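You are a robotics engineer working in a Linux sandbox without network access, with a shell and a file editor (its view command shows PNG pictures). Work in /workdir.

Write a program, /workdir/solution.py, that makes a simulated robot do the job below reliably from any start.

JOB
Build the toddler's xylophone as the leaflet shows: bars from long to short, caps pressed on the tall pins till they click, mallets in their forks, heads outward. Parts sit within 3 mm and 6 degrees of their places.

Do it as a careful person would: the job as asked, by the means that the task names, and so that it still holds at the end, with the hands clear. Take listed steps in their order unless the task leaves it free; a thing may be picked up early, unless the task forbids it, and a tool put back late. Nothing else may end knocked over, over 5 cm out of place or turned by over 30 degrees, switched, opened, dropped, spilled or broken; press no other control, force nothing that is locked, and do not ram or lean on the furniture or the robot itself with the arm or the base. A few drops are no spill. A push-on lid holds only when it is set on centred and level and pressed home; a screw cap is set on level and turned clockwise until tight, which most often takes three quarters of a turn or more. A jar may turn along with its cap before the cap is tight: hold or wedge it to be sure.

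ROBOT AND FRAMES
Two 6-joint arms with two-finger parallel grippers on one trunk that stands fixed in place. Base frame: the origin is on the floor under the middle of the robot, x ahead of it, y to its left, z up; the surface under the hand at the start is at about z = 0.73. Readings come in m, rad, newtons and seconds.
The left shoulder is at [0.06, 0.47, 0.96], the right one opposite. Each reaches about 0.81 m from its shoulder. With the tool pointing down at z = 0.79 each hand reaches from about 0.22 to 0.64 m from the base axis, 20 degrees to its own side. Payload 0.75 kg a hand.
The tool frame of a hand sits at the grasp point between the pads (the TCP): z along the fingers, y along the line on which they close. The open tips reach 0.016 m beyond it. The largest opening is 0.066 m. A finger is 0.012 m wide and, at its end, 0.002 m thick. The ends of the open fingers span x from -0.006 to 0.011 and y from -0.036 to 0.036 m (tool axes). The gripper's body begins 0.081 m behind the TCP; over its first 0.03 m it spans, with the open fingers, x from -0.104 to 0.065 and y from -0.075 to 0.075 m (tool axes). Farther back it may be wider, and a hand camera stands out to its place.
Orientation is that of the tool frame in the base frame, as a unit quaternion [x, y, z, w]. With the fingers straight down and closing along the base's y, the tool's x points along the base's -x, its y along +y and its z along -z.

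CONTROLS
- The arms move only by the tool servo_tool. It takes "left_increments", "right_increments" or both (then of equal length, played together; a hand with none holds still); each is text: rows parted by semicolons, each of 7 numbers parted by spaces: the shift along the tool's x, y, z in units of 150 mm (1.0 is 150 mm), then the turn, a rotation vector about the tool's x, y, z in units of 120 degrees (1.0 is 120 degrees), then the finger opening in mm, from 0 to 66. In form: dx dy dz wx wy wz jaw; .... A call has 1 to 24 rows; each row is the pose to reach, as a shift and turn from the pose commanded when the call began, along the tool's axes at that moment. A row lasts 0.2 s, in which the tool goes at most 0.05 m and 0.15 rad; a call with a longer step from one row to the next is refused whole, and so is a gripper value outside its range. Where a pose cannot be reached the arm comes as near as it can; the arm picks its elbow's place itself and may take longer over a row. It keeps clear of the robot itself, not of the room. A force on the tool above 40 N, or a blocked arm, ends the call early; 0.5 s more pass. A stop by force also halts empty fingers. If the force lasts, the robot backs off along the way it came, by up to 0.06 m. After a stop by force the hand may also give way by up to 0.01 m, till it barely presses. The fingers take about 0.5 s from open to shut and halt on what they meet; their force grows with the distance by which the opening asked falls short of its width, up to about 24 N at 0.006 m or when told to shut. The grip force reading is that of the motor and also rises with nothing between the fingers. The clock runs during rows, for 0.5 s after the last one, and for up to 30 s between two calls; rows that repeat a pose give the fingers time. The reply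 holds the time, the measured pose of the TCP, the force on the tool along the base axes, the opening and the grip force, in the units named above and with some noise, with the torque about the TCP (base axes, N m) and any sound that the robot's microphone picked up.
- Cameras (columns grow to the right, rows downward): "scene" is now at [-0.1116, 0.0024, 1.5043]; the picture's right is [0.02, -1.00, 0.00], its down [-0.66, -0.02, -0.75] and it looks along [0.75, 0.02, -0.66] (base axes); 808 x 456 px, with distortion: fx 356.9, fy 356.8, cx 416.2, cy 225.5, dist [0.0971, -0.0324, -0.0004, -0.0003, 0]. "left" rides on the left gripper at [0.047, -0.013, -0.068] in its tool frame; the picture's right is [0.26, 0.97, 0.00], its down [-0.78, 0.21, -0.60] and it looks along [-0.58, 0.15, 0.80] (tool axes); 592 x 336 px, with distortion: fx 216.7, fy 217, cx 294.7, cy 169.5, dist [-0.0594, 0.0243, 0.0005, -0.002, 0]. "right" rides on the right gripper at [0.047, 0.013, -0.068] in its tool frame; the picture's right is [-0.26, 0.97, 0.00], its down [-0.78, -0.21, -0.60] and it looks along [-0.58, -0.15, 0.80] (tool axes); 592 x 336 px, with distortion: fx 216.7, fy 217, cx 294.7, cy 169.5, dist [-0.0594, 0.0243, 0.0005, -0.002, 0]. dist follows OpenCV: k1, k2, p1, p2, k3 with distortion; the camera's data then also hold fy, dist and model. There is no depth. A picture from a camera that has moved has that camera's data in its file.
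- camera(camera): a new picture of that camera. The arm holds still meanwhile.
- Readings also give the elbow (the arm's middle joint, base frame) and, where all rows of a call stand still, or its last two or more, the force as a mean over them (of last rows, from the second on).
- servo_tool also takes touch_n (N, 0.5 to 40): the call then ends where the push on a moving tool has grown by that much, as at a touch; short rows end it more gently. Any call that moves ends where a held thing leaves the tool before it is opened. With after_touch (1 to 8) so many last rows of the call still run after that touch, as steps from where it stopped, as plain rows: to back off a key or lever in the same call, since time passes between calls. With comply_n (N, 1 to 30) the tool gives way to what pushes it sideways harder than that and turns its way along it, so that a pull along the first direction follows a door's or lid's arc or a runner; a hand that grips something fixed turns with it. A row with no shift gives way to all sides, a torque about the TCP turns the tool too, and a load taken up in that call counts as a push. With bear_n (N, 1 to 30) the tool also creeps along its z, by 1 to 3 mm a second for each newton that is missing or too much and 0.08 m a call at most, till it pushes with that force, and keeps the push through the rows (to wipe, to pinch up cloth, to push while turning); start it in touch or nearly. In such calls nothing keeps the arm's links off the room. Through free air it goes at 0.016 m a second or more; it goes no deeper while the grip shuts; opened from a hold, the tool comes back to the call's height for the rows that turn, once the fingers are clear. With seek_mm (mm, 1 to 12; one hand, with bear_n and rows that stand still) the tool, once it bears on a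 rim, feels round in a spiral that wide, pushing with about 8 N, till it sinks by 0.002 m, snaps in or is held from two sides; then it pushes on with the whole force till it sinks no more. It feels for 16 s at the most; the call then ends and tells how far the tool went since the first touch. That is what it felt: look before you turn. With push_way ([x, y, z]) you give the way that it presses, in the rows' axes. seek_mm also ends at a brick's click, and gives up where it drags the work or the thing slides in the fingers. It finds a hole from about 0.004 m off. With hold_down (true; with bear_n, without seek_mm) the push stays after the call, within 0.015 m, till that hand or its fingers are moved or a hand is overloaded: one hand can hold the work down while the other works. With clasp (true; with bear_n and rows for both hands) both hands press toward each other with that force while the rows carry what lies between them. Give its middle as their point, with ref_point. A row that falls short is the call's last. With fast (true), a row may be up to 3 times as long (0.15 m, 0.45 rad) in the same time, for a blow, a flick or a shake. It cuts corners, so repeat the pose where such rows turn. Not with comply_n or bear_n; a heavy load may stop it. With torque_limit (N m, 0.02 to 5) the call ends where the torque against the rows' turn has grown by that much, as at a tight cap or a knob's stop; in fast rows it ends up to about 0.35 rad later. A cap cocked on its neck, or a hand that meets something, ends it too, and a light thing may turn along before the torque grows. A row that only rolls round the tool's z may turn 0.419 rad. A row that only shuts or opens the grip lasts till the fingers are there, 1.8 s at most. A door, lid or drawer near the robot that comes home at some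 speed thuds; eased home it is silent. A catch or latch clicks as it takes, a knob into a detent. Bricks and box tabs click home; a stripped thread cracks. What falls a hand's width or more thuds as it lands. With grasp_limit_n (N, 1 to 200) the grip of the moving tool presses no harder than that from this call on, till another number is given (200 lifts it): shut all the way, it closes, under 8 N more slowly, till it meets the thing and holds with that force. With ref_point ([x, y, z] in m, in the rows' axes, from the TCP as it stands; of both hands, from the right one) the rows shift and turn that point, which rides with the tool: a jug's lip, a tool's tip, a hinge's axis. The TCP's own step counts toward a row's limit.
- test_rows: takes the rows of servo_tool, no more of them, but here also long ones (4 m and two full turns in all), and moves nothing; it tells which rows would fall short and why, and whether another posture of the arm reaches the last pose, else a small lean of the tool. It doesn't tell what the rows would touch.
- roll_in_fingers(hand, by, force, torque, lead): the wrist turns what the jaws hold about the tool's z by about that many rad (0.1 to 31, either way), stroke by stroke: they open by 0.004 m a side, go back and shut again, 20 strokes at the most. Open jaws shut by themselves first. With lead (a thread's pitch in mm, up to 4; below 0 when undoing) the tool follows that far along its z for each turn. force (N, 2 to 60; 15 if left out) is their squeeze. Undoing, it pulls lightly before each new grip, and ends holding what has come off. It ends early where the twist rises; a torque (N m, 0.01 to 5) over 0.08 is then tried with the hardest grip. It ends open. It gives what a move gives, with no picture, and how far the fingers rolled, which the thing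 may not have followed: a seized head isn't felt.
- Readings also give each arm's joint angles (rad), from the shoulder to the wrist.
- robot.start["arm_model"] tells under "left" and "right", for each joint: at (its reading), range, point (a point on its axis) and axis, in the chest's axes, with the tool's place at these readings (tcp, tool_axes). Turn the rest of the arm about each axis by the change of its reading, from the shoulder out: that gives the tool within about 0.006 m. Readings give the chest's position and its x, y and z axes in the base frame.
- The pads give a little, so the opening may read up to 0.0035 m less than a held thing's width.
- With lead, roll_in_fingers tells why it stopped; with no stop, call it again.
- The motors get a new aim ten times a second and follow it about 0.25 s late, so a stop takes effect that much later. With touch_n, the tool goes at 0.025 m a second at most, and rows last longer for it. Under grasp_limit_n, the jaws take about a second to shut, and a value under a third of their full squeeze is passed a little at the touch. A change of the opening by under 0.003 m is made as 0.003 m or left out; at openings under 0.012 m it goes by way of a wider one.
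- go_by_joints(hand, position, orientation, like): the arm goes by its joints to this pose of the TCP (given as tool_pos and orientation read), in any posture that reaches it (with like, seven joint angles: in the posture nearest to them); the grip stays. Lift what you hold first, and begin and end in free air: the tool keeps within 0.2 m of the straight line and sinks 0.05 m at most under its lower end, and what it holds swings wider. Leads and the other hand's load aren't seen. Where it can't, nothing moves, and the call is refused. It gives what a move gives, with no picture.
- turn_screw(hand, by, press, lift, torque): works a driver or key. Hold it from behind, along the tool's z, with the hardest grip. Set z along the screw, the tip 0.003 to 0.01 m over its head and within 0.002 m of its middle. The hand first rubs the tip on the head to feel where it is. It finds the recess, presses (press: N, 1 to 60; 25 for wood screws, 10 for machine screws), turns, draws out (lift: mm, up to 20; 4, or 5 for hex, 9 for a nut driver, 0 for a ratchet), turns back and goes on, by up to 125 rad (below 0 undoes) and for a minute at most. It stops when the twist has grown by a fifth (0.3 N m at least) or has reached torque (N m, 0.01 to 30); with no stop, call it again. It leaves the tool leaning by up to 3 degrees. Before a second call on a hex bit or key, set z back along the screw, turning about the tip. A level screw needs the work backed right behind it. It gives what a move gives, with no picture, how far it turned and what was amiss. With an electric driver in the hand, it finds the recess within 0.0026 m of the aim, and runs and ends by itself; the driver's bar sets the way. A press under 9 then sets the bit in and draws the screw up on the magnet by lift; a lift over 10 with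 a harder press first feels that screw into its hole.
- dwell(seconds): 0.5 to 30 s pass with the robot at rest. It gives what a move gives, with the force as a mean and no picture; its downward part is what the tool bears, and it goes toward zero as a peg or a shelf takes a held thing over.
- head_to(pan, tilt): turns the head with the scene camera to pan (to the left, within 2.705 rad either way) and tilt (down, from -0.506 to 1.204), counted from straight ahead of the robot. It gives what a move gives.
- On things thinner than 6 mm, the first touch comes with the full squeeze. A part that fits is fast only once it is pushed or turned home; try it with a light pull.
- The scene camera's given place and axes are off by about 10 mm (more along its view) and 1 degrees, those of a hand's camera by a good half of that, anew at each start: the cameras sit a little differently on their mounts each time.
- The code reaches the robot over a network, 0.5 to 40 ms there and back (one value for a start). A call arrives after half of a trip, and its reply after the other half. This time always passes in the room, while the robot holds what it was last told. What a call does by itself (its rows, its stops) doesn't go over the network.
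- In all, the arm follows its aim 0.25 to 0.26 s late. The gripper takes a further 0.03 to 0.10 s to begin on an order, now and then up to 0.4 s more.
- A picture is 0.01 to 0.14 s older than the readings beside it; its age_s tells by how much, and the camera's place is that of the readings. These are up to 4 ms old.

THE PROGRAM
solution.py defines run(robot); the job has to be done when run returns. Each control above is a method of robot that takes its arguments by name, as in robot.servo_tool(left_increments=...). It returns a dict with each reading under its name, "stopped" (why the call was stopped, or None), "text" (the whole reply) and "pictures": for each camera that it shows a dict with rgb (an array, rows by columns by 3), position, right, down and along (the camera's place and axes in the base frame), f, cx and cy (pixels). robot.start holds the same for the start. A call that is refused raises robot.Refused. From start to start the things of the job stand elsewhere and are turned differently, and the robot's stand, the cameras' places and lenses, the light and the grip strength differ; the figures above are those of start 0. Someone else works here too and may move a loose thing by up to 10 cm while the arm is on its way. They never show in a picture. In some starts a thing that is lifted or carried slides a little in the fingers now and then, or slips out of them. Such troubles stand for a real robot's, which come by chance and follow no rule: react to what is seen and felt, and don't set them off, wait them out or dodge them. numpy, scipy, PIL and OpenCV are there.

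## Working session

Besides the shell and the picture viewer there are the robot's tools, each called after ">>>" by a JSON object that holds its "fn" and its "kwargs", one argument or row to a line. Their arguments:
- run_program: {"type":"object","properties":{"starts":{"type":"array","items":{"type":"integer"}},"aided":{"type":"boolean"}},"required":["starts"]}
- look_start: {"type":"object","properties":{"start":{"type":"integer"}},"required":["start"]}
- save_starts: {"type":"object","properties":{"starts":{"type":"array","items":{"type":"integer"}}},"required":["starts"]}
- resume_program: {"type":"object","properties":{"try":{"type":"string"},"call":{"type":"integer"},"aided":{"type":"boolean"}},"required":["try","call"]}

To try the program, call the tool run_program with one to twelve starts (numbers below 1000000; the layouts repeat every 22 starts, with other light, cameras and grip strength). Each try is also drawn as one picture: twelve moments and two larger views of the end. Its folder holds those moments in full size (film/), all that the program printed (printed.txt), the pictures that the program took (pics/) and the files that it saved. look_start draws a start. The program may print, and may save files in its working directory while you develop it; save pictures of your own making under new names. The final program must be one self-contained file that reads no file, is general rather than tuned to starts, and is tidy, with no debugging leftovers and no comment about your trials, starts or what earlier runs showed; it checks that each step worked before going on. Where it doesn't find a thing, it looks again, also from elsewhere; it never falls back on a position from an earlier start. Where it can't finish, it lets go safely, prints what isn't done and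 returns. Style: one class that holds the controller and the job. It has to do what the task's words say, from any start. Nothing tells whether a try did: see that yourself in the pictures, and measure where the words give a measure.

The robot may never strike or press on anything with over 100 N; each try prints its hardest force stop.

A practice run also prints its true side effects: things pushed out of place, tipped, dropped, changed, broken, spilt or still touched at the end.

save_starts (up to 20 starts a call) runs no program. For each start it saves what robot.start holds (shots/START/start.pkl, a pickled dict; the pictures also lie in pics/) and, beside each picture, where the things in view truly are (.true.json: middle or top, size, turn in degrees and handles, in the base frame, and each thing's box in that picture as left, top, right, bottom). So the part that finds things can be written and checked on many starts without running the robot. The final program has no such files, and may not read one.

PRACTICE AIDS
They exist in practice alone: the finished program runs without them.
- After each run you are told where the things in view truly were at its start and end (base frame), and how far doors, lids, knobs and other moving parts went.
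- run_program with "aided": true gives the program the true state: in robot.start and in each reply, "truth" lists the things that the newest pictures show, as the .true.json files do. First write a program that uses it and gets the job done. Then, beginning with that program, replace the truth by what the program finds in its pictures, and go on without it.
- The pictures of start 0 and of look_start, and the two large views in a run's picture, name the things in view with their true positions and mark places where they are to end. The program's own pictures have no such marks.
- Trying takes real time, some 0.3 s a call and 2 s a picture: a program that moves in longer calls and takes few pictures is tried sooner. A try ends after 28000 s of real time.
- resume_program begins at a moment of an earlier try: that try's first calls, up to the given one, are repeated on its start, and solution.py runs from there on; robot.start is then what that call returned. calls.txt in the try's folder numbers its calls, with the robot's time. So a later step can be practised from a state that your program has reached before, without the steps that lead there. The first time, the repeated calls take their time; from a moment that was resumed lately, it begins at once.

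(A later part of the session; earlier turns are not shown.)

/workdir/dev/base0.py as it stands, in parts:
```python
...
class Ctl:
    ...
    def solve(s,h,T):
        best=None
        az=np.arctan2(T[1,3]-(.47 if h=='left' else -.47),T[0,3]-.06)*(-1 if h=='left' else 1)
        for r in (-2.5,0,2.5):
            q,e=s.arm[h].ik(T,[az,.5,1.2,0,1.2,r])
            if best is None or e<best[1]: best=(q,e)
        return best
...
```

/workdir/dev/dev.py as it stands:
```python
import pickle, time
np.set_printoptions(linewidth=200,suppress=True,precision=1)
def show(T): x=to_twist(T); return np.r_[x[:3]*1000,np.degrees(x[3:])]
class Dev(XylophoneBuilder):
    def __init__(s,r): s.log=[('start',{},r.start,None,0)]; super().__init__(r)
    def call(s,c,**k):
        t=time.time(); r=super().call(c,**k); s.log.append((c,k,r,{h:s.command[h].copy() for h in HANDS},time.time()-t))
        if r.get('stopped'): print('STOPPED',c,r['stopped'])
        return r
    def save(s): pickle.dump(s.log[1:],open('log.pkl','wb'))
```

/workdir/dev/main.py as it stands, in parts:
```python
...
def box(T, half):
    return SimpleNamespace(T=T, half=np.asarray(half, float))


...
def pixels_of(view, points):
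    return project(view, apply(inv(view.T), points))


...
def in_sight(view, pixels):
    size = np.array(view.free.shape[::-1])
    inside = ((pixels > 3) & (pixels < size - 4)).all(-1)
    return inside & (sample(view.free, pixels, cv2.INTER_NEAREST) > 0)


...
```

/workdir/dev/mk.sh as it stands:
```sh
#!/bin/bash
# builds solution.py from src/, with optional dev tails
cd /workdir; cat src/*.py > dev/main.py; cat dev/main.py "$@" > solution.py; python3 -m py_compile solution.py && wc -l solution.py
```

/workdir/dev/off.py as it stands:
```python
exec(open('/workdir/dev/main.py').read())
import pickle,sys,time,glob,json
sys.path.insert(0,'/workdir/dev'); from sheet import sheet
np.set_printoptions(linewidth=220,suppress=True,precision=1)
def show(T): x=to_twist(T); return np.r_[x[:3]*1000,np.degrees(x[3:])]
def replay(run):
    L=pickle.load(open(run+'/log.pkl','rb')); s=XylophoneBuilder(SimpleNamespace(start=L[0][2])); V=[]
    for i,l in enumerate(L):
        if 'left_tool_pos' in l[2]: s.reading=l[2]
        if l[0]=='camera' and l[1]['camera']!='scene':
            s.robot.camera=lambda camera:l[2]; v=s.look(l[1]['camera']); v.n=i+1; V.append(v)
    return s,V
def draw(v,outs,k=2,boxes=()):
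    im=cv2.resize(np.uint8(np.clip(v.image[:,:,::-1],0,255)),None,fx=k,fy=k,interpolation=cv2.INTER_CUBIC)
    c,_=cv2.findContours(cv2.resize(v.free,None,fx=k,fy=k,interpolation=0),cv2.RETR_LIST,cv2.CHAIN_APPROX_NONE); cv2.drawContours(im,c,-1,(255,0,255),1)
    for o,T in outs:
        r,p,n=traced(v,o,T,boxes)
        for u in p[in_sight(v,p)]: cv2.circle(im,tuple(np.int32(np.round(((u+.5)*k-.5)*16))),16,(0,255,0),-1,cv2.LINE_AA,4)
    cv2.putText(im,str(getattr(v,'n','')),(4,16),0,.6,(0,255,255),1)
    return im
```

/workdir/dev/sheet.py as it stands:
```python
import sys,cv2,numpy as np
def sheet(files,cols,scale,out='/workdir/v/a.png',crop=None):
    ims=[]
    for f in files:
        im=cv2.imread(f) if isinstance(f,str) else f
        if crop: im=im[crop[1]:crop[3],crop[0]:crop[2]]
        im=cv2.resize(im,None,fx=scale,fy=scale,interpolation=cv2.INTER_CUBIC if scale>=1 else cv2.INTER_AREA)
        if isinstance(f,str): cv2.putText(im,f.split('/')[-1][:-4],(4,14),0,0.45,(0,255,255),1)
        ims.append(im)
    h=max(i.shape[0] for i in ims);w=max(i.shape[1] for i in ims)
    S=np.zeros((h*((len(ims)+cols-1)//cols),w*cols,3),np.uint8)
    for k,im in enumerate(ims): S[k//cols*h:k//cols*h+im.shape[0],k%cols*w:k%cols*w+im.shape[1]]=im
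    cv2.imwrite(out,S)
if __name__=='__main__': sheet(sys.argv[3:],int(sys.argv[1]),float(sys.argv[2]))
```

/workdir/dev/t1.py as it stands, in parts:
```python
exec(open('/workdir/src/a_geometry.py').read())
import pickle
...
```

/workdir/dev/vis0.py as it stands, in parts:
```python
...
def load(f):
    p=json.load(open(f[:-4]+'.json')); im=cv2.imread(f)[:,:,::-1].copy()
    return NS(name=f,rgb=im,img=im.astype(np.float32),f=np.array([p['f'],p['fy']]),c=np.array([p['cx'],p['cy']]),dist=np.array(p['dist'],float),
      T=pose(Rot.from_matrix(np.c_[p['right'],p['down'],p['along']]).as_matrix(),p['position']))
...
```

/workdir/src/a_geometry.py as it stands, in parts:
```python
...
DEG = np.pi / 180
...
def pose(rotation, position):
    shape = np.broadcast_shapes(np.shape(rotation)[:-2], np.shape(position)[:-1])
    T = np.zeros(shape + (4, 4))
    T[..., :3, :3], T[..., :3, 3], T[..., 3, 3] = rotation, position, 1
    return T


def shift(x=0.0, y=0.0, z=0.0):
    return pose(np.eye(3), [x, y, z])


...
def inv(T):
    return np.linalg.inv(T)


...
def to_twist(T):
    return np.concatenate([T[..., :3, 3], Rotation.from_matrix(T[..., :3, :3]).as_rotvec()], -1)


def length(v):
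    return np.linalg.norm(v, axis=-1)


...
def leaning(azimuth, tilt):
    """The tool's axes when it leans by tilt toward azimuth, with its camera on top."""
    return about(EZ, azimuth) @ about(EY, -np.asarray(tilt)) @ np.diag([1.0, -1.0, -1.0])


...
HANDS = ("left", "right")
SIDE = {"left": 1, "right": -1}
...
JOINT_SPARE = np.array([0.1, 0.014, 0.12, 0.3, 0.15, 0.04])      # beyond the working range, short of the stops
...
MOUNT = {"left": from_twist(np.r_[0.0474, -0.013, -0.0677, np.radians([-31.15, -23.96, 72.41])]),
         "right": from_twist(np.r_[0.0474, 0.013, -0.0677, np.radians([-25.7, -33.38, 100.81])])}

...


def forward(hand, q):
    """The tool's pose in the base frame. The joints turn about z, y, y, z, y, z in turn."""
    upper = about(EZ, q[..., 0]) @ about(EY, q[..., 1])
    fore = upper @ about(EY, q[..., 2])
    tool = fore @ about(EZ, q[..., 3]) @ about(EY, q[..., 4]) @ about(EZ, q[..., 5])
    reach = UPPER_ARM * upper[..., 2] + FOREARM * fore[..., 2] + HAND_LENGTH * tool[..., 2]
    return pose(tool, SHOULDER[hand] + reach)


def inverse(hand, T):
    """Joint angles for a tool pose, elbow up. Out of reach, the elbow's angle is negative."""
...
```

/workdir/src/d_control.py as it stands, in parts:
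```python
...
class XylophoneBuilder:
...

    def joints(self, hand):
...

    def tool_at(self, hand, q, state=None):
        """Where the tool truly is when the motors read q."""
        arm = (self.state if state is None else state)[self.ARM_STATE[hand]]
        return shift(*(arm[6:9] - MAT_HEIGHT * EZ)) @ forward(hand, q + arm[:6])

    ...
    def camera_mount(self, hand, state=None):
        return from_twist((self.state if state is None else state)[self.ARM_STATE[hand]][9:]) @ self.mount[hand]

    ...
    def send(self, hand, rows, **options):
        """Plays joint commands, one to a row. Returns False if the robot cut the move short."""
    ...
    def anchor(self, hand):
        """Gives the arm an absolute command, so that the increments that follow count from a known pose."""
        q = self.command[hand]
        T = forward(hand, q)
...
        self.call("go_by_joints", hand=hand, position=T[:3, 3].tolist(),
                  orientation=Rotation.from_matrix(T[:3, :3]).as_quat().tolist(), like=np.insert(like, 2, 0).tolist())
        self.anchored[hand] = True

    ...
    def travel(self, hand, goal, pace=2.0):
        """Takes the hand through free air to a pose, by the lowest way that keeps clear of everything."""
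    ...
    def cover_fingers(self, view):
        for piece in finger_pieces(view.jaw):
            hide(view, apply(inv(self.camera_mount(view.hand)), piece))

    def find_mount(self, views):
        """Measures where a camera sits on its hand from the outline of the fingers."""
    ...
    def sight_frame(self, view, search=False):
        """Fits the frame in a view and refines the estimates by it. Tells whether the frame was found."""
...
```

```bash
cd /workdir; grep -v '^up' runs/010_start0/o.txt | sed -e 's/  */ /g' -e 's/-\?0\. /0 /g'
```

```text
pre t 11.4 dx [ 0.7 -1.2 -11.5] x-c [-3.5 -1. -7.6] q-c [-3. 10 -1. -8. 6. 11.] [0.4, -0.5, 2.1]
tiny0.01 t 12.3 dx [-0.1 0.2 -0.4] x-c [-3.6 -0.8 -8. ] q-c [-3. 12. -1. -8. 6. 11.] [0.4, 0.0, 1.4]
tiny0.01 t 13.2 dx [ 0 0.1 -0.3] x-c [-3.6 -0.7 -8.3] q-c [-3. 12. -1. -8. 6. 11.] [1.9, -0.3, 0.2]
tiny0.01 t 14.2 dx [ 0 0.2 -0.3] x-c [-3.6 -0.5 -8.6] q-c [-3. 12. 0 -8. 6. 11.] [-1.2, -0.8, 1.2]
tiny0.01 t 15.1 dx [ 0.1 0.2 -0.4] x-c [-3.5 -0.3 -9. ] q-c [-3. 12. 0 -8. 6. 11.] [0.2, -0.5, 1.6]
tiny0.01 t 16.0 dx [ 0 0.2 -0.3] x-c [-3.5 -0.1 -9.3] q-c [-3. 12. 0 -8. 6. 11.] [-0.3, -0.3, 0.4]
tiny0.01 t 16.9 dx [ 0 -0.1 -0.3] x-c [-3.5 -0.2 -9.6] q-c [-3. 12. 0 -8. 6. 11.] [0.3, -0.4, 0.2]
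tiny0.01 t 17.9 dx [ 0 0.1 -0.3] x-c [-3.5 -0.1 -9.8] q-c [-3. 12. 0 -8. 6. 12.] [0.6, -0.1, 0.9]
tiny0.01 t 18.8 dx [ 0 0.2 -0.2] x-c [ -3.5 0.1 -10 ] q-c [-3. 12. 2. -8. 6. 11.] [-0.2, 0.6, 0.9]
tiny0.01 t 19.7 dx [-0.3 0.2 -0.3] x-c [ -3.8 0.3 -10.3] q-c [-3. 14. 2. -8. 6. 11.] [-0.8, 0.4, 0.9]
tiny0.01 t 20.7 dx [ 0 0.1 -0.3] x-c [ -3.8 0.4 -10.6] q-c [-3. 14. 2. -8. 6. 11.] [-0.7, 0.0, 1.0]
tiny0.01 t 21.6 dx [ 0 0.1 -0.2] x-c [ -3.8 0.5 -10.8] q-c [-3. 14. 2. -8. 6. 11.] [-0.2, -0.3, 0.5]
tiny0.01 t 22.5 dx [-0.1 0 -0.2] x-c [ -3.9 0.5 -11. ] q-c [-3. 14. 2. -8. 6. 11.] [-0.8, -0.3, 0.1]
tiny0.1 t 23.5 dx [ 0 0.1 -0.2] x-c [ -3.9 0.6 -11.1] q-c [-2. 14. 1. -8. 6. 11.] [-0.8, 1.0, 0.5]
tiny0.1 t 24.4 dx [ 0 0.1 -0.2] x-c [ -3.9 0.7 -11.2] q-c [-2. 14. 1. -8. 7. 11.] [-0.2, 0.8, 0.3]
tiny0.1 t 25.3 dx [ 0.3 0.3 -0.1] x-c [ -3.6 1. -11.2] q-c [-2. 14. 3. -8. 6. 11.] [0.5, 0.1, 1.5]
tiny0.1 t 26.2 dx [ 0.1 0 -0.2] x-c [ -3.5 1. -11.3] q-c [-2. 14. 3. -8. 6. 11.] [0.8, 0.9, 1.3]
tiny0.1 t 27.2 dx [-0.1 -0.2 -0.3] x-c [ -3.6 0.8 -11.5] q-c [-2. 14. 5. -7. 4. 7.] [1.6, -1.4, 1.2]
tiny0.1 t 28.1 dx [ 0 0.2 -0.2] x-c [ -3.6 1. -11.6] q-c [-2. 15. 5. -7. 4. 8.] [1.0, -1.2, 0.6]
tiny0.1 t 29.1 dx [-0.1 0.1 -0.3] x-c [ -3.7 1.1 -11.8] q-c [-2. 14. 5. -7. 5. 8.] [0.4, -0.6, 0.5]
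tiny0.1 t 30.0 dx [ 0 0.1 -0.3] x-c [ -3.7 1.2 -12. ] q-c [-2. 14. 5. -7. 5. 8.] [-0.4, -0.5, 1.6]
tiny0.1 t 30.9 dx [ 0 0.1 -0.1] x-c [ -3.7 1.3 -12. ] q-c [-2. 14. 5. -7. 5. 8.] [-0.3, 0.7, 0.4]
tiny0.1 t 31.8 dx [ 0 0 -0.2] x-c [ -3.7 1.3 -12.1] q-c [-2. 14. 4. -7. 5. 8.] [0.5, 0.3, 0.0]
tiny0.1 t 32.8 dx [ 0 0.1 -0.1] x-c [ -3.7 1.4 -12.1] q-c [-2. 14. 4. -7. 5. 8.] [-0.3, 1.1, 0.8]
tiny0.1 t 33.7 dx [ 0.1 0.1 -0.1] x-c [ -3.6 1.5 -12.1] q-c [-2. 14. 4. -7. 5. 9.] [-0.6, 0.5, -0.6]
tiny0.3 t 34.6 dx [ 0 0.1 -0.1] x-c [ -3.6 1.6 -11.9] q-c [-2. 13. 4. -7. 6. 9.] [-1.9, 1.9, -0.2]
tiny0.3 t 35.6 dx [ 0 0 -0.1] x-c [ -3.6 1.6 -11.7] q-c [-2. 13. 4. -8. 7. 10.] [-2.0, 2.3, 0.5]
tiny0.3 t 36.5 dx [ 0 0 -0.1] x-c [ -3.6 1.6 -11.5] q-c [-2. 15. 3. -8. 7. 10.] [-1.3, 1.2, 0.1]
tiny0.3 t 37.4 dx [ 0.1 0.1 -0.1] x-c [ -3.5 1.7 -11.3] q-c [-2. 14. 3. -8. 8. 10.] [-1.5, 1.4, 1.3]
tiny0.3 t 38.4 dx [ 0.2 -0.3 0 ] x-c [ -3.3 1.4 -11. ] q-c [-2. 14. 3. -7. 6. 9.] [0.0, -0.2, 0.7]
tiny0.3 t 39.3 dx [-0.1 -0.2 -0.5] x-c [ -3.4 1.2 -11.2] q-c [-2. 14. 2. -7. 7. 9.] [-1.1, 1.2, -0.2]
tiny0.3 t 40.2 dx [ 0 0.1 -0.2] x-c [ -3.4 1.3 -11.1] q-c [-2. 13. 2. -7. 7. 10.] [-1.2, 0.5, 0.9]
tiny0.3 t 41.2 dx [ 0.1 0.3 -0.2] x-c [ -3.3 1.6 -11. ] q-c [-2. 13. 3. -5. 6. 7.] [0.5, -2.5, 1.9]
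tiny0.3 t 42.1 dx [-0.1 0.1 -0.2] x-c [ -3.4 1.7 -10.9] q-c [-2. 13. 4. -6. 7. 8.] [-1.2, -0.1, 1.1]
tiny0.3 t 43.0 dx [ 0 0 -0.2] x-c [ -3.4 1.7 -10.8] q-c [-2. 12. 4. -6. 7. 8.] [0.5, 0.1, 0.4]
tiny0.3 t 44.0 dx [-0.1 -0.1 -0.3] x-c [ -3.5 1.6 -10.8] q-c [-2. 14. 4. -6. 7. 9.] [-0.3, 0.2, 0.5]
tiny0.3 t 44.9 dx [ 0.1 0.2 -1.4] x-c [ -3.4 1.8 -11.9] q-c [-2. 16. 3. -7. 7. 9.] [-1.6, 1.5, 0.7]
tiny1 t 45.8 dx [ 0.1 -0.2 -0.1] x-c [ -3.3 1.6 -11. ] q-c [-2. 14. 2. -7. 7. 11.] [-1.4, 0.6, 0.7]
tiny1 t 46.8 dx [ 0 -0.3 -1.5] x-c [ -3.3 1.3 -11.5] q-c [-2. 14. 1. -8. 7. 13.] [-1.5, 1.2, 1.2]
tiny1 t 47.7 dx [ 0.4 -0.3 0.1] x-c [ -2.9 1. -10.4] q-c [-2. 15. 0 -8. 6. 9.] [0.2, -0.1, 1.3]
tiny1 t 48.6 dx [-0.2 0.3 -0.8] x-c [ -3.1 1.3 -10.2] q-c [-2. 14. -1. -9. 7. 11.] [-0.3, 1.4, 0.9]
tiny1 t 49.5 dx [-0.1 -0.2 -1.5] x-c [ -3.2 1.1 -10.7] q-c [-2. 14. -2. -8. 7. 12.] [-1.0, 1.1, 0.9]
tiny1 t 50.5 dx [ 0.3 -0.2 -0.1] x-c [-2.9 0.9 -9.8] q-c [-2. 15. -1. -7. 5. 8.] [1.0, -1.6, 0.8]
tiny1 t 51.4 dx [ 0 0.3 -1.5] x-c [ -2.9 1.2 -10.3] q-c [-2. 14. 1. -6. 4. 9.] [0.8, 0.8, 0.7]
tiny1 t 52.3 dx [-0.2 0.2 -1.8] x-c [ -3.1 1.4 -11.1] q-c [-2. 13. 1. -7. 6. 10.] [-1.0, 1.7, 1.6]
tiny1 t 53.3 dx [-0.2 0.2 -1.4] x-c [ -3.3 1.6 -11.5] q-c [-2. 16. 0 -8. 7. 12.] [-1.4, 1.3, 0.6]
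tiny1 t 54.2 dx [ 0.1 0 -0.1] x-c [ -3.2 1.6 -10.6] q-c [-2. 15. -1. -9. 7. 13.] [-1.4, 0.7, 0.9]
tiny1 t 55.1 dx [ 0 -0.4 -0.7] x-c [ -3.2 1.2 -10.3] q-c [ -2. 13. -2. -10 7. 15.] [-1.4, 1.7, 0.6]
tiny1 t 56.0 dx [ 0.3 -0.4 0.1] x-c [-2.9 0.8 -9.2] q-c [ -2. 12. -1. -10 6. 15.] [0.5, -1.4, 1.6]
down n1 r0 [] t 57.9 dx [ 2.8 -4. -3.3] x-c [-3.2 1.7 -8.5] q-c [-2. 7. 8. -6. 2. 4.] [0.4, -1.5, 1.2]
down n1 r0 [] t 59.8 dx [ 3.5 -4.6 -2.5] x-c [-2.1 1. -6. ] q-c [ -2. 10 -10 -10 15. 11.] [0.9, -1.0, 0.3]
down n1 r0 [] t 61.6 dx [ 2.2 -3. -7.1] x-c [-3.7 2.8 -9.9] q-c [-2. 7. 11. -6. 6. 3.] [1.2, -1.3, 1.4]
down n1 r0 [] t 63.5 dx [ 2. -3.5 -6.2] x-c [-4.4 2.5 -9.4] q-c [-2. 3. 18. -6. 1. 6.] [0.6, -1.7, 0.6]
down n1 r0 [] t 65.3 dx [ 3.3 -4.8 -6.9] x-c [-2.1 0.1 -7.5] q-c [ -2. 14. -10 -11. 11. 15.] [1.4, -0.7, 1.7]
down n1 r0 [] t 67.2 dx [ 3.4 -4.9 -2. ] x-c [-2.1 0.3 -6.7] q-c [ -2. 12. -8. -11. 11. 17.] [1.0, -0.5, 0.9]
down n1 r0 [] t 69.1 dx [ 3.8 -5.6 -3.6] x-c [-2.3 0.4 -6.5] q-c [ 0 10 -4. -11. 8. 17.] [0.4, -1.3, 0.9]
down n1 r0 [] t 70.9 dx [ 3.6 -4.8 -3.7] x-c [-2.6 1.2 -7. ] q-c [ 0 8. -1. -10 8. 11.] [1.1, -0.8, 1.6]
down n3 r1 [] t 73.4 dx [ 3.5 -4.9 -5.6] x-c [-2.4 1.1 -9.1] q-c [ 0 12. 1. -6. 4. 8.] [0.5, -1.5, 1.6]
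down n3 r1 [] t 75.8 dx [ 4.1 -5.4 -4.5] x-c [-2.4 1.6 -8.8] q-c [ 0 10 3. -6. 6. 6.] [0.5, -1.1, 0.9]
down n3 r1 [] t 78.3 dx [ 2.2 -3.9 -5.3] x-c [-3.5 2.3 -9.3] q-c [ 0 7. 11. -6. 2. 6.] [0.2, -1.0, 1.0]
down n3 r1 [] t 80.8 dx [ 3.7 -5.1 -3.7] x-c [-2.7 1.4 -8.1] q-c [ 0 8. 4. -8. 4. 10.] [0.7, -0.8, 1.5]
down n3 r1 [] t 83.2 dx [ 3.4 -4.1 -3.9] x-c [-2.9 2.2 -6.1] q-c [ 0 5. 6. -6. 8. 6.] [0.8, -1.4, 1.0]
down n3 r1 [] t 85.7 dx [ 3.6 -5.4 -5. ] x-c [-2.5 0.7 -7. ] q-c [ 0 8. 1. -10 6. 13.] [1.1, -0.9, 0.9]
down n3 r1 [] t 88.1 dx [ 1.9 -2.8 -7.4] x-c [-2.9 1.6 -8.8] q-c [ 0 8. 8. -6. 2. 10.] [-0.1, -0.6, 1.2]
down n3 r1 [] t 90.6 dx [ 3.5 -5.1 -5.9] x-c [-2. 0.6 -8.8] q-c [ 0 14. -3. -8. 4. 11.] [0.6, -0.5, 0.6]
down n20 r1 [] t 96.5 dx [ 3.9 -5.1 -5.1] x-c [-2.4 1.6 -7.9] q-c [ 0 8. 3. -8. 4. 10.] [-0.2, -0.5, 1.5]
down n20 r1 [] t 102.3 dx [ 4.1 -5.5 -3.6] x-c [-2.2 1.5 -9.1] q-c [ 0 10 1. -8. 4. 8.] [0.9, -0.4, 2.0]
down n20 r1 [] t 108.2 dx [ 2.9 -4.5 -3.9] x-c [-2.6 1.7 -7.8] q-c [ 0 8. 4. -8. 4. 10.] [1.5, -1.4, 1.0]
down n20 r1 [] t 114.0 dx [ 2.2 -3.7 -7.8] x-c [ -3. 2.4 -11.5] q-c [ 0 15. -3. -11. 11. 17.] [-2.0, 3.0, 0.4]
down n20 r1 [] t 119.9 dx [ 4.6 -6.1 -3.8] x-c [-1.7 1.2 -7.3] q-c [ 0 12. -6. -10 9. 13.] [0.7, -0.1, 1.1]
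down n20 r1 [] t 125.8 dx [ 4. -4.8 -4.2] x-c [-1.9 1.5 -7.4] q-c [ 0 10 -1. -8. 6. 11.] [0.9, -1.8, 1.5]
down n20 r1 [] t 131.7 dx [ 3.6 -4.8 -3.9] x-c [-2.5 2. -7.9] q-c [ 0 8. 4. -8. 6. 11.] [-0.2, -0.1, 0.6]
down n20 r1 [] t 137.5 dx [ 3.5 -5.1 -3.6] x-c [-2.6 1.8 -7. ] q-c [ 0 5. 6. -8. 4. 13.] [1.3, -0.1, 0.6]
down n3 r1 ['touch_n'] t 140.6 dx [ 4.1 -5.5 -3. ] x-c [-1.7 1.2 -8.3] q-c [ 0 14. -4. -8. 8. 10.] [1.0, -2.1, 0.8]
down n3 r1 ['touch_n'] t 143.6 dx [ 2.9 -4.3 -2.4] x-c [-3.3 3. -6.1] q-c [ 0 1. 11. -6. 6. 4.] [1.7, -1.0, 1.5]
down n3 r1 ['touch_n'] t 146.7 dx [ 3.6 -4.4 -8.6] x-c [-1.3 0.6 -8.4] q-c [ 0 17. -13. -11. 11. 15.] [0.4, -0.5, 2.0]
down n3 r1 ['touch_n'] t 149.8 dx [ 3.6 -4.7 -3.6] x-c [-1.4 0.5 -8.3] q-c [ 0 17. -11. -11. 9. 15.] [1.0, -1.4, 1.2]
down n3 r1 ['touch_n'] t 152.8 dx [ 2.2 -3.4 -6.4] x-c [-3.5 2.9 -9.9] q-c [ 0 5. 18. -4. -3. 4.] [-0.1, -2.0, 0.3]
down n3 r1 ['touch_n'] t 155.9 dx [ 3. -4.8 -3.5] x-c [-2.4 1.6 -7.5] q-c [ 0 7. 4. -8. 4. 11.] [0.0, -0.2, 1.4]
down n3 r1 ['touch_n'] t 159.0 dx [ 3.6 -5.6 -3.6] x-c [-1.9 1.1 -7.5] q-c [ 0 10 -3. -10 6. 13.] [0.6, -0.8, 0.1]
down n3 r1 ['touch_n'] t 162.0 dx [ 3.6 -5.1 -3.1] x-c [-2.5 1.8 -8.5] q-c [ 0 8. 6. -6. 2. 8.] [1.2, -0.7, 0.3]
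down n3 r1 ['comply_n'] t 164.5 dx [ 3.6 -4.9 -4.4] x-c [-1.4 0.8 -7. ] q-c [ 0 14. -11. -11. 11. 17.] [0.4, 0.0, 1.8]
down n3 r1 ['comply_n'] t 166.9 dx [ 3.1 -4.5 -3.8] x-c [-1.2 0.6 -5.3] q-c [ 0 14. -15. -13. 16. 18.] [-0.6, -0.5, 2.3]
down n3 r1 ['comply_n'] t 169.4 dx [ 3.6 -5. -3.5] x-c [-1.2 0.5 -6.5] q-c [ 0 17. -18. -13. 16. 17.] [0.7, -1.2, 1.4]
down n3 r1 ['comply_n'] t 171.9 dx [ 3.4 -4.8 -7.5] x-c [ 0.2 -1.1 -6.5] q-c [ 0 28. -39. -17. 25. 24.] [1.5, -1.1, 0.8]
down n3 r1 ['comply_n'] t 174.3 dx [ 3.2 -4.9 -3.4] x-c [-0.8 -0.8 -6.7] q-c [ 0 22. -29. -13. 20 20.] [0.3, -0.4, 0.8]
down n3 r1 ['comply_n'] t 176.8 dx [ 3.1 -4.6 -4.2] x-c [-0.6 -0.9 -8.5] q-c [ 0 26. -29. -15. 18. 22.] [-0.4, -0.1, 0.1]
down n3 r1 ['comply_n'] t 179.3 dx [ 3.5 -4.7 -4.1] x-c [-0.5 -1. -8.8] q-c [ 0 28. -31. -15. 18. 22.] [0.9, -1.0, 0.3]
down n3 r1 ['comply_n'] t 181.7 dx [ 3.2 -4.8 -4.1] x-c [-1.5 0.1 -8.5] q-c [ 0 19. -17. -10 13. 13.] [0.7, -1.1, 1.2]
```

```bash
cd /workdir; python3 - <<'E'
import re
p='src/d_control.py'; s=open(p).read()
a=s.index('    def joints(self, hand):'); b=s.index('    def tool_at(')
s=s[:a]+'''    def joints(self, hand):
        """The joint angles as the motors read them, made finer by the reading of the tool's pose."""
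        q = np.delete(self.reading[hand + "_joint angles"], 2) * joint_signs(hand) + JOINT_ZERO
        read = pose(Rotation.from_quat(self.reading[hand + "_orientation"]).as_matrix(), self.reading[hand + "_tool_pos"])
        misses = to_twist(inv(read) @ forward(hand, q + 1e-6 * np.eye(7, 6, -1))) * np.repeat([12, 1], 3)
        slopes = (misses[1:] - misses[0]).T / 1e-6
        return q - np.linalg.solve(slopes.T @ slopes + np.eye(6), slopes.T @ misses[0])

'''+s[b:]
s=s.replace("like = (q - [0, 0.195, -0.195, 0, 0, 0]) * np.where([1, 0, 0, 1, 0, 1], -SIDE[hand], 1)","like = (q - JOINT_ZERO) * joint_signs(hand)")
open(p,'w').write(s)
p='src/a_geometry.py'; s=open(p).read()
s=s.replace('''MOUNT = {"left"''','''JOINT_ZERO = np.array([0, 0.1974, -0.1974, 0, 0, 0])
MOUNT = {"left"''')
s=s.replace('''def forward(hand, q):''','''def joint_signs(hand):
    return np.where([1, 0, 0, 1, 0, 1], -SIDE[hand], 1)


def forward(hand, q):''')
open(p,'w').write(s)
E
cat > dev/t9.py <<'E'
exec(open('/workdir/dev/off.py').read())
L=pickle.load(open('runs/008_start0/log.pkl','rb')); s=XylophoneBuilder(SimpleNamespace(start=L[0][2]))
for h in HANDS:
  D=[];E=[]
  for l in L:
    if 'left_tool_pos' in l[2]:
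        s.reading=r=l[2]; q=s.joints(h); D.append(q-(np.delete(r[h+"_joint angles"], 2) * joint_signs(h) + JOINT_ZERO)); E.append(forward(h,q)[:3,3]-r[h+'_tool_pos'])
  np.set_printoptions(precision=2);print(np.mean(D,0)*1e3,np.std(D,0)*1e3,np.abs(E).max(0)*1e3)
E
cat > dev/x3.py <<'E'
def run(robot):
    s=Dev(robot); out=open('o.txt','w'); rng=np.random.default_rng(0)
    try:
        s.state[30:]=[.52,0,0]
        s.surroundings=[box(shift(.5,0,0),[1,1,.02]),box(shift(.78,0,.12),[.06,.25,.14]),box(shift(0,0,0),[.19,1,.11])]
        P=lambda h,az,t,x,y,z:pose(leaning(az*DEG*SIDE[h],t*DEG),[x,y*SIDE[h],z])
        s.travel('right',P('right',5,30,.36,.35,.26))
        for h,a in(('left',(0,38,.56,.0,.11)),('left',(0,38,.56,.13,.11)),('right',(0,38,.58,.06,.11))):
            s.travel(h,P(h,*a)); pos=lambda:forward(h,s.joints(h))[:3,3]
            for mode in 'ABCD':
                for i in range(10):
                    c=s.command[h].copy(); C=forward(h,c); up=inverse(h,shift(z=.035)@C)-c; up[5]=(up[5]+np.pi)%(2*np.pi)-np.pi
                    if mode=='A': e=up+[.02,0,0,0,0,0]; f=[.6,1,.7,.4,.2,0,0]
                    if mode=='B': e=np.r_[.02,-.055,-.035,np.sign(up[3:])*.028]; f=[.6,1,.65,.4,.23,.12,.05,0]
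                    if mode=='C': e=np.r_[.02,-.065,.035,np.sign(up[3:])*.028]; f=[.6,1,.65,.4,.23,.12,.05,0]
                    if mode=='D': e=np.r_[.024,-.06,-.045,np.sign(up[3:])*.035]; f=[.6,1,.7,.5,.4,.32,.25,.19,.14,.1,.07,.04,.02,0]
                    s.send(h,c+np.outer(f,e)); p1=pos(); d1=s.joints(h)-c
                    s.send(h,np.array([inverse(h,shift(z=-.001*k)@C) for k in range(1,9)])); p2=pos(); s.command[h]
                    print(h,mode,*((p1-C[:3,3])*1000).round(1),*((p2-p1)*1000).round(1),*(d1*1000).round(1),file=out)
                    s.send(h,[c])
            s.travel(h,P(h,5,30,.36,.35,.26))
    finally: s.save(); out.close()
E
dev/mk.sh dev/dev.py dev/x3.py; python3 dev/t9.py
```

```text
722 solution.py
[-0.32 -1.41  0.9  -0.45  1.06 -0.02] [0.55 0.57 0.54 0.44 0.45 0.43] [0.11 0.1  0.05]
[ 0.17 -1.62  1.25  0.41  1.09  0.24] [0.66 0.65 0.5  0.44 0.45 0.42] [0.13 0.09 0.06]
```

>>> {"fn": "run_program", "kwargs": {
  "starts": [0]
}}

```text
start 0: the program ran to its end; ended at 653 s after 369 calls; force stops 0; side effects: none; picture: runs/011_start0/film.png
truly, at the start (base frame, m): xylophone frame middle [0.521, -0.035, 0.766], turned -90.0 degrees; red tone bar middle [0.595, -0.326, 0.744], turned -88.0 degrees; orange tone bar middle [0.595, 0.2, 0.744], turned -93.0 degrees; yellow tone bar middle [0.575, 0.417, 0.744], turned 69.0 degrees; green tone bar middle [0.595, -0.382, 0.744], turned -91.0 degrees; teal tone bar middle [0.595, -0.27, 0.744], turned -88.0 degrees; blue tone bar middle [0.485, 0.322, 0.744], turned -69.0 degrees; purple tone bar middle [0.611, -0.467, 0.744], turned 119.0 degrees; pink tone bar middle [0.697, 0.343, 0.744], turned -98.0 degrees; xylophone mallet middle [0.676,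 0.062, 0.755], turned 90.0 degrees; xylophone mallet middle [0.675, -0.133, 0.755], turned -90.0 degrees; pin cap middle [0.683, 0.271, 0.746], turned 70.0 degrees; pin cap middle [0.391, -0.404, 0.746], turned -65.0 degrees; pin cap middle [0.395, 0.183, 0.746], turned 4.0 degrees; pin cap middle [0.37, -0.296, 0.737], turned -21.0 degrees; pin cap middle [0.396, 0.224, 0.746], turned -126.0 degrees
truly, at the end (base frame, m): xylophone frame middle [0.521, -0.035, 0.766], turned -90.0 degrees; red tone bar middle [0.595, -0.326, 0.744], turned -88.0 degrees; orange tone bar middle [0.595, 0.2, 0.744], turned -93.0 degrees; yellow tone bar middle [0.575, 0.417, 0.744], turned 69.0 degrees; green tone bar middle [0.595, -0.382, 0.744], turned -91.0 degrees; teal tone bar middle [0.595, -0.27, 0.744], turned -88.0 degrees; blue tone bar middle [0.485, 0.322, 0.744], turned -69.0 degrees; purple tone bar middle [0.611, -0.467, 0.744], turned 119.0 degrees; pink tone bar middle [0.697, 0.343, 0.744], turned -98.0 degrees; xylophone mallet middle [0.676, 0.062, 0.755], turned 90.0 degrees; xylophone mallet middle [0.675, -0.133, 0.755], turned -90.0 degrees; pin cap middle [0.683, 0.271, 0.746], turned 70.0 degrees; pin cap middle [0.391, -0.404, 0.746], turned -65.0 degrees; pin cap middle [0.395, 0.183, 0.746], turned 4.0 degrees; pin cap middle [0.37, -0.296, 0.737], turned -21.0 degrees; pin cap middle [0.396, 0.224, 0.746], turned -126.0 degrees
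```

```bash
cd /workdir; python3 - <<'E'
import numpy as np
np.set_printoptions(linewidth=200,suppress=True,precision=1)
R=[l.split() for l in open('runs/011_start0/o.txt')]
for k in range(0,len(R),10):
    A=np.array([r[2:] for r in R[k:k+10]],float)
    print(R[k][:2],'land',A[:,:3].mean(0),'sd',A[:,:3].std(0).round(2).tolist(),'desc',A[:,3:6].mean(0),'sd',A[:,3:6].std(0).round(2).tolist(),'q-c',A[:,6:].mean(0),A[:,6:].std(0))
E
```

```text
['left', 'A'] land [  0.7   8.4 -13.5] sd [3.0, 5.38, 11.26] desc [-1.1  0.4 -9.4] sd [1.08, 1.33, 5.31] q-c [  9.2  27.1 -19.2  -8.2  26.6  16.6] [ 8.3 17.6 26.5  6.1 27.6 17.2]
['left', 'B'] land [ 6.8 16.8  9.5] sd [0.89, 0.96, 6.56] desc [-0.6 -0.4 -8.1] sd [0.99, 1.31, 6.9] q-c [ 24.9 -14.4 -12.4 -16.7  51.5  36.8] [ 1.1 12.1 29.9  3.8 15.3  9.3]
['left', 'C'] land [ 7.1 16.7 15.6] sd [0.89, 0.97, 4.48] desc [-0.5 -0.6 -9.2] sd [0.76, 1.29, 6.35] q-c [ 25.7 -25.4  -9.8 -19.6  53.7  40.7] [ 1.   7.  25.2  3.6 12.7  7.2]
['left', 'D'] land [ 7.5 16.6 15.6] sd [0.59, 0.53, 4.02] desc [ -1.   -0.1 -12.6] sd [1.13, 1.19, 5.06] q-c [ 25.2 -17.8 -24.5 -17.7  60.4  37.7] [ 1.3 10.2 21.3  3.5 10.7  6.7]
['left', 'A'] land [ 5.8 15.1 25.2] sd [0.91, 0.57, 0.45] desc [-0.3 -0.6 -7.8] sd [0.78, 0.51, 0.8] q-c [ 25.1 -44.9 -13.7 -54.1  56.6  69.7] [1.6 2.5 4.7 2.8 3.6 3.8]
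['left', 'B'] land [ 6.  15.3 25. ] sd [0.76, 0.47, 1.08] desc [-0.7 -0.5 -7.7] sd [0.57, 0.63, 1.24] q-c [ 25.8 -46.6  -8.2 -48.8  49.3  63.9] [1.6 2.7 4.5 5.4 1.7 4.5]
['left', 'C'] land [ 2.7 18.1 20.1] sd [0.6, 0.87, 1.25] desc [ 1.5 -2.2 -5. ] sd [0.28, 0.68, 1.15] q-c [ 26.2 -47.2   4.3 -55.3  53.5  70.8] [1.5 2.  3.4 4.6 3.7 6.2]
['left', 'D'] land [ 6.  15.3 25. ] sd [0.42, 0.43, 0.46] desc [-0.5 -0.5 -7.4] sd [0.45, 0.51, 0.64] q-c [ 26.1 -46.3 -10.  -52.9  51.4  66. ] [1.1 1.2 2.3 4.4 2.6 2.9]
['right', 'A'] land [ -4.7   1.4 -10.1] sd [0.55, 0.79, 1.23] desc [ 0.  -0.8 -8.7] sd [0.62, 0.74, 1.73] q-c [ 5.7 12.   3.8  6.6  3.  -6.9] [1.1 2.4 5.9 2.2 3.6 3.1]
['right', 'B'] land [ -4.9   1.6 -10. ] sd [0.74, 0.64, 1.78] desc [ 0.3 -0.8 -8. ] sd [0.64, 0.65, 2.4] q-c [ 6.  11.2  5.5  5.9  1.3 -3.8] [0.9 4.3 7.7 3.5 6.1 3.9]
['right', 'C'] land [ -6.8  -0.1 -14. ] sd [0.66, 0.42, 0.87] desc [ 2.   0.6 -3.8] sd [0.59, 0.57, 1.57] q-c [ 5.8 11.7 13.6 10.1  3.8 -9.1] [0.9 2.6 5.7 3.  3.3 3.5]
['right', 'D'] land [ -5.6   0.6 -12.1] sd [0.72, 0.59, 1.57] desc [ 0.3 -0.2 -7.3] sd [0.6, 0.99, 2.16] q-c [ 5.6 11.8  9.8  6.4  1.8 -2.6] [1.1 2.4 3.8 2.3 5.2 4.4]
```

```bash
cd /workdir; head -12 runs/011_start0/o.txt; python3 - <<'E'
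import pickle,collections
L=pickle.load(open('runs/011_start0/log.pkl','rb'))
for i,(c,k,r,cmd,t) in enumerate(L):
    extra=[l for l in r['text'].split('\n') if not l.startswith(('left_','right_','chest','head','clock','left joints','right joints'))]
    if extra or r['stopped'] or i in (3,4,5,6,7,8): print(i,c,extra,r['stopped'],cmd['left'].round(3),r['left_joint angles'],[k for k in r if k not in L[1][2]])
E
```

```text
left A 1.5 5.6 -14.0 -2.3 0.8 -12.5 8.0 30.2 -21.2 -7.7 13.5 12.7
left A 0.0 4.4 -14.8 -2.4 2.6 -17.1 4.9 36.0 -30.8 -7.9 20.0 12.4
left A -1.7 7.4 -28.5 -1.4 0.2 -8.9 5.8 33.7 15.7 -2.5 -4.3 1.3
left A -1.4 4.2 -17.2 -2.2 1.9 -15.5 2.0 33.5 -17.5 -2.5 15.0 6.7
left A -0.6 4.4 -13.9 -0.6 -0.1 -6.4 4.5 15.8 7.4 -4.7 1.2 -0.2
left A -2.7 6.8 -30.1 -0.1 -0.4 -3.6 3.4 43.6 0.9 -1.7 4.9 1.6
left A -1.7 3.5 -21.3 -2.3 1.6 -16.7 1.6 49.5 -37.5 -6.5 20.7 8.4
left A 1.0 11.2 -0.9 -0.3 0.4 -6.5 12.5 36.4 -83.4 -22.1 85.7 53.4
left A 6.6 18.1 2.3 0.1 -1.3 -3.0 25.1 -4.8 -9.0 -13.3 49.5 37.1
left A 5.7 18.5 3.3 0.5 -1.9 -3.9 24.1 -3.2 -16.4 -13.6 60.1 32.2
left B 6.6 17.4 6.1 0.4 -1.9 -2.9 25.7 -10.4 -10.7 -18.8 50.9 39.8
left B 6.4 18.3 1.8 -0.3 -1.6 -2.7 26.3 -15.1 12.4 -15.6 37.6 30.3
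3 servo_tool [] None [-9.690e-01  8.120e-01  5.790e-01 -1.000e-03  1.776e+00 -9.630e-01] [0.894, 1.213, 0.0, 0.408, -0.553, 1.166, -2.128] ["left joints allow a turn about the tool's z of"]
4 servo_tool [] None [-0.889  1.397  0.198  0.554  1.172  2.143] [0.881, 1.23, 0.0, 0.374, -0.546, 1.185, -2.155] ["left joints allow a turn about the tool's z of"]
5 servo_tool [] None [-0.889  1.397  0.198  0.554  1.172  2.143] [0.883, 1.23, 0.0, 0.415, -0.553, 1.157, -2.136] ["left joints allow a turn about the tool's z of"]
6 servo_tool [] None [-0.889  1.401  0.216  0.559  1.154  2.13 ] [0.883, 1.23, 0.0, 0.394, -0.552, 1.178, -2.145] ["left joints allow a turn about the tool's z of"]
7 servo_tool [] None [-0.889  1.397  0.198  0.554  1.172  2.143] [0.883, 1.237, 0.0, 0.365, -0.546, 1.192, -2.155] ["left joints allow a turn about the tool's z of"]
8 servo_tool [] None [-0.889  1.397  0.198  0.554  1.172  2.143] [0.885, 1.236, 0.0, 0.421, -0.555, 1.157, -2.133] ["left joints allow a turn about the tool's z of"]
25 servo_tool ['left hand out of reach, approached as far as the arm can: row 2 (row 2: joint 2 at its end (1 is at the shoulder); short by 0.003 m and 0.0 rad)'] None [-0.889  1.397  0.198  0.554  1.172  2.143] [0.876, 1.237, 0.0, 0.312, -0.532, 1.257, -2.196] ['left hand out of reach, approached as far as the arm can', "left joints allow a turn about the tool's z of"]
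```

```bash
cd /workdir; python3 dev/sheet.py 3 0.9 $(ls runs/008_start2/pics/0*_left.png | tail -7) $(ls runs/008_start2/pics/0*_right.png | tail -7) runs/008_start2/pics/000_left.png
```

```text
(no output)
```

View /workdir/v/a.png

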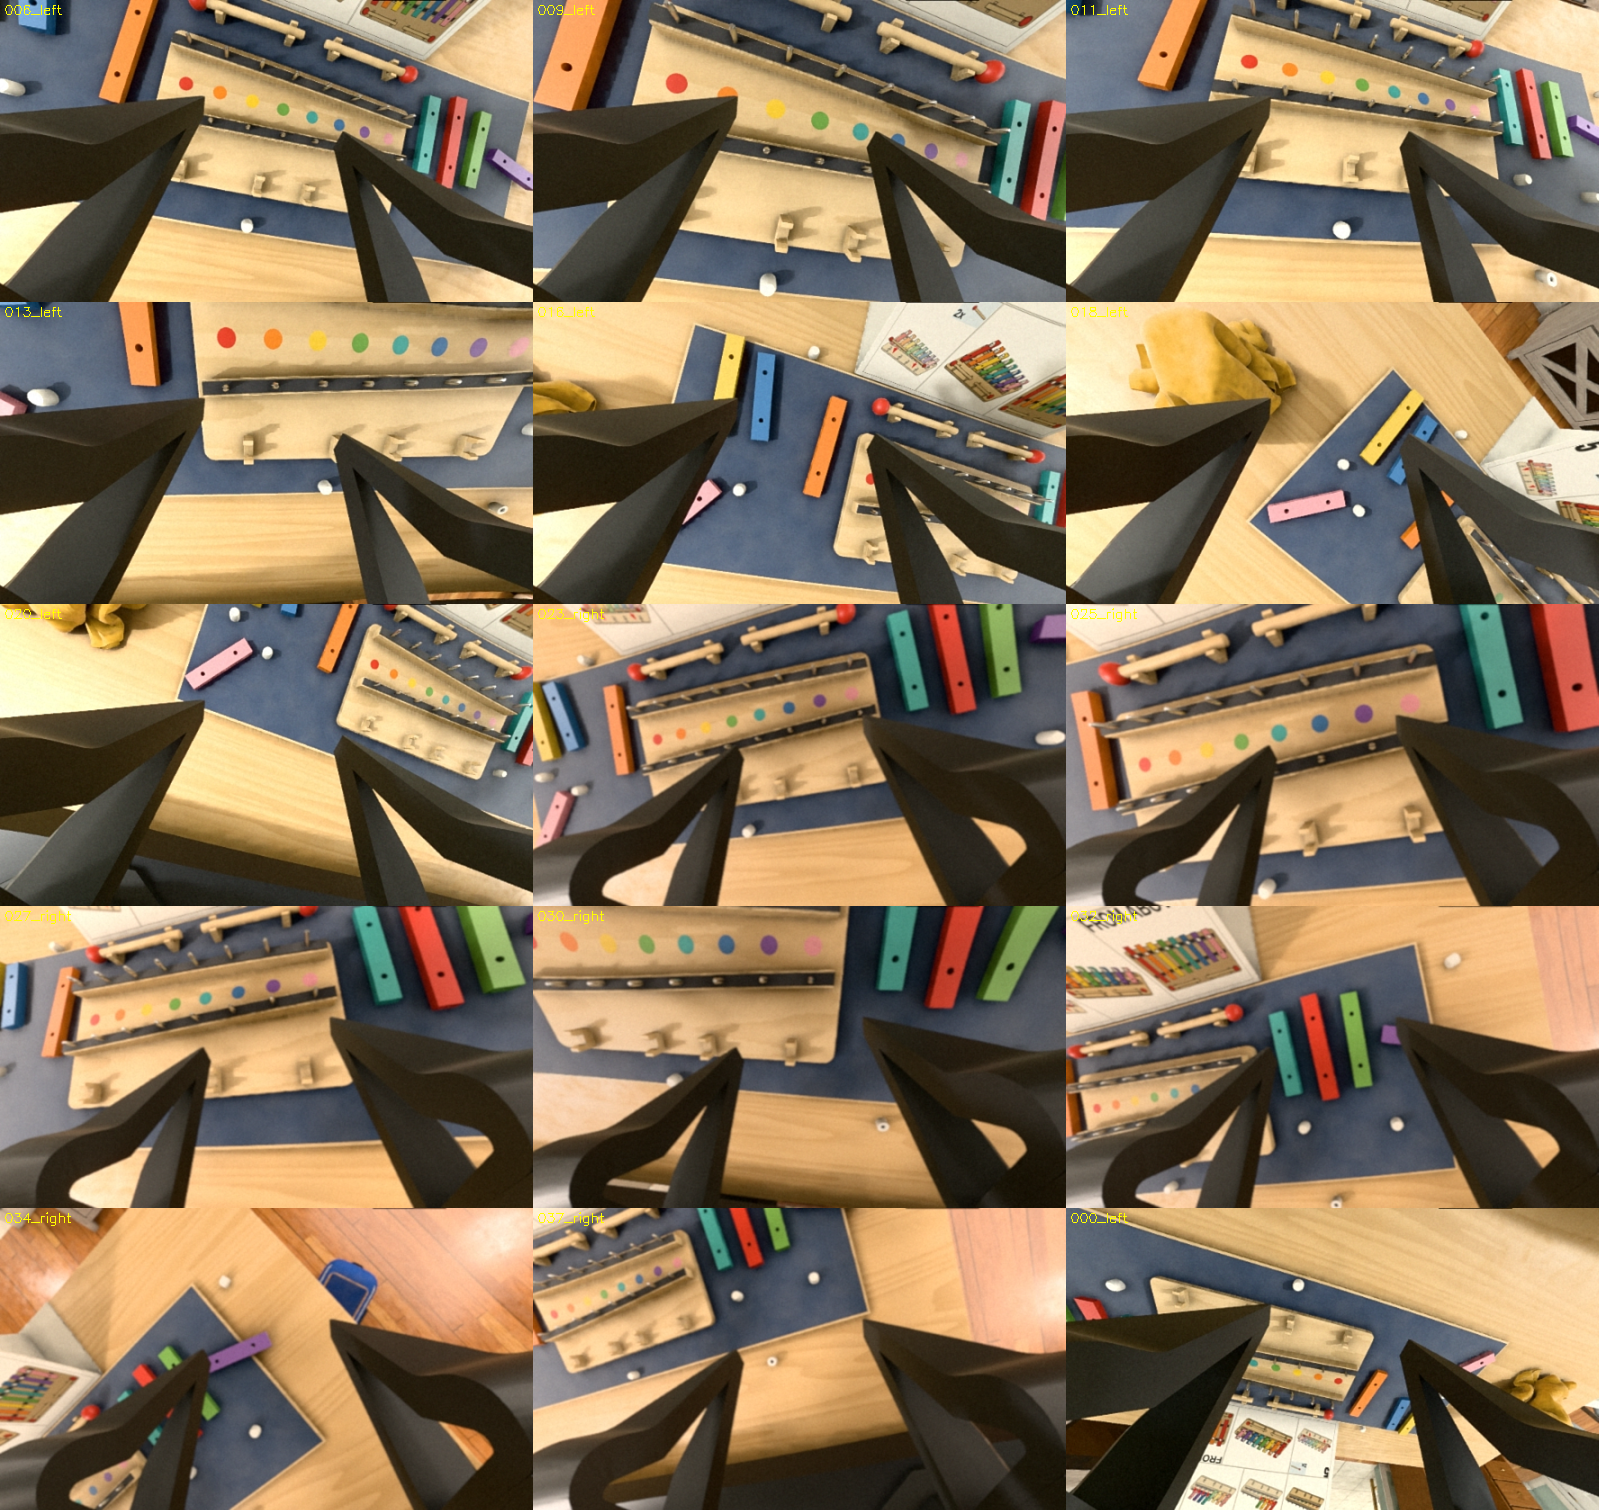

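```bash
cd /workdir; cat > dev/cal.py <<'E'
exec(open('/workdir/dev/off.py').read())
import os
out={}
for run in sorted(glob.glob('runs/008_start*')):
    s,V=replay(run); s.state[30:]=[.52,0,0]; t=time.time()
    for h in HANDS:
        W=[v for v in V if v.hand==h]; s.find_mount(W[:3])
        for v in W: s.cover_fingers(v)
    for k,v in enumerate(V): ok=s.sight_frame(v,search=k%7==0)
    oks=[s.sight_frame(v) for v in V]
    for v,ok in zip(V,oks):
        v.ok=ok; del v.fit
        if not ok: v.T=s.tool_at(v.hand,v.q)@s.camera_mount(v.hand)
        v.image=np.uint8(v.image)
    S=int(run.split('start')[1]); out[S]=(s.state,s.doubt,s.mount,V); print(S,np.int8(oks),s.state[30:]*[1e3,1e3,57.3],'%.1f'%(time.time()-t))
pickle.dump(out,open('dev/cal.pkl','wb'))
E
python3 dev/cal.py; cat > dev/t11.py <<'E'
exec(open('/workdir/dev/off.py').read())
C=pickle.load(open('dev/cal.pkl','rb')); ims=[]
for S,(st,db,mt,V) in C.items():
    tr=json.load(open(f'shots/{S}/pics/000_scene.true.json'))['things']; fr=tr[0]['centre']; off=np.r_[st[30:32]-[fr[0]-.004,fr[1]],-.739]
    for t in tr:
        if t['name']=='pin cap':
            c=np.array(t['centre'])+off; L=[(length(v.T[:3,3]-c),k) for k,v in enumerate(V) if in_sight(v,pixels_of(v,c[None]))[0]]
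            if t['tilt']>20 or (L and min(L)[0]<.21):
                for d,k in sorted(L)[:3 if t['tilt']>20 else 1]:
                    v=V[k]; p=pixels_of(v,c[None])[0]; r=int(3.6/d); im=cv2.getRectSubPix(v.image[:,:,::-1].copy(),(2*r,2*r),tuple(map(float,p))); im=cv2.resize(im,(150,150),interpolation=cv2.INTER_CUBIC)
                    cv2.putText(im,f"{S} t{t['tilt']} {d*1000:.0f}",(2,12),0,.4,(0,255,255),1); ims.append(im)
sheet(ims[:50],10,1)
E
python3 dev/t11.py
```

```text
0 [1 1 1 1 1 0 1 1 1 1 1 1 0 1] [515.3 -36.3  -0. ] 4.2
11 [0 0 0 0 0 0 0 1 1 0 0 0 0 1] [486.9   3.    5.3] 4.0
12 [1 1 1 1 0 0 1 1 1 1 1 1 0 1] [520.8 -35.    0.1] 4.3
14 [0 0 0 0 0 0 0 1 1 1 1 1 0 1] [529.6 -44.7  -1.4] 4.0
15 [1 1 1 1 1 0 1 1 1 1 1 1 0 1] [522.1  19.3   0.2] 4.1
17 [1 1 1 1 1 0 1 1 1 1 1 1 0 1] [515.1 -39.5  -0.5] 4.0
2 [1 1 1 1 1 0 1 1 1 1 1 1 0 1] [535.7  14.9   0.5] 4.3
20 [1 1 1 1 1 0 1 1 1 1 1 1 0 1] [523.8 -36.4  -0.1] 4.1
5 [1 1 1 1 1 0 1 1 1 1 1 1 0 1] [519.2 -32.5   0.2] 4.2
8 [1 1 1 1 1 0 1 1 1 1 1 1 0 1] [517.  -27.7   0.7] 4.1
```

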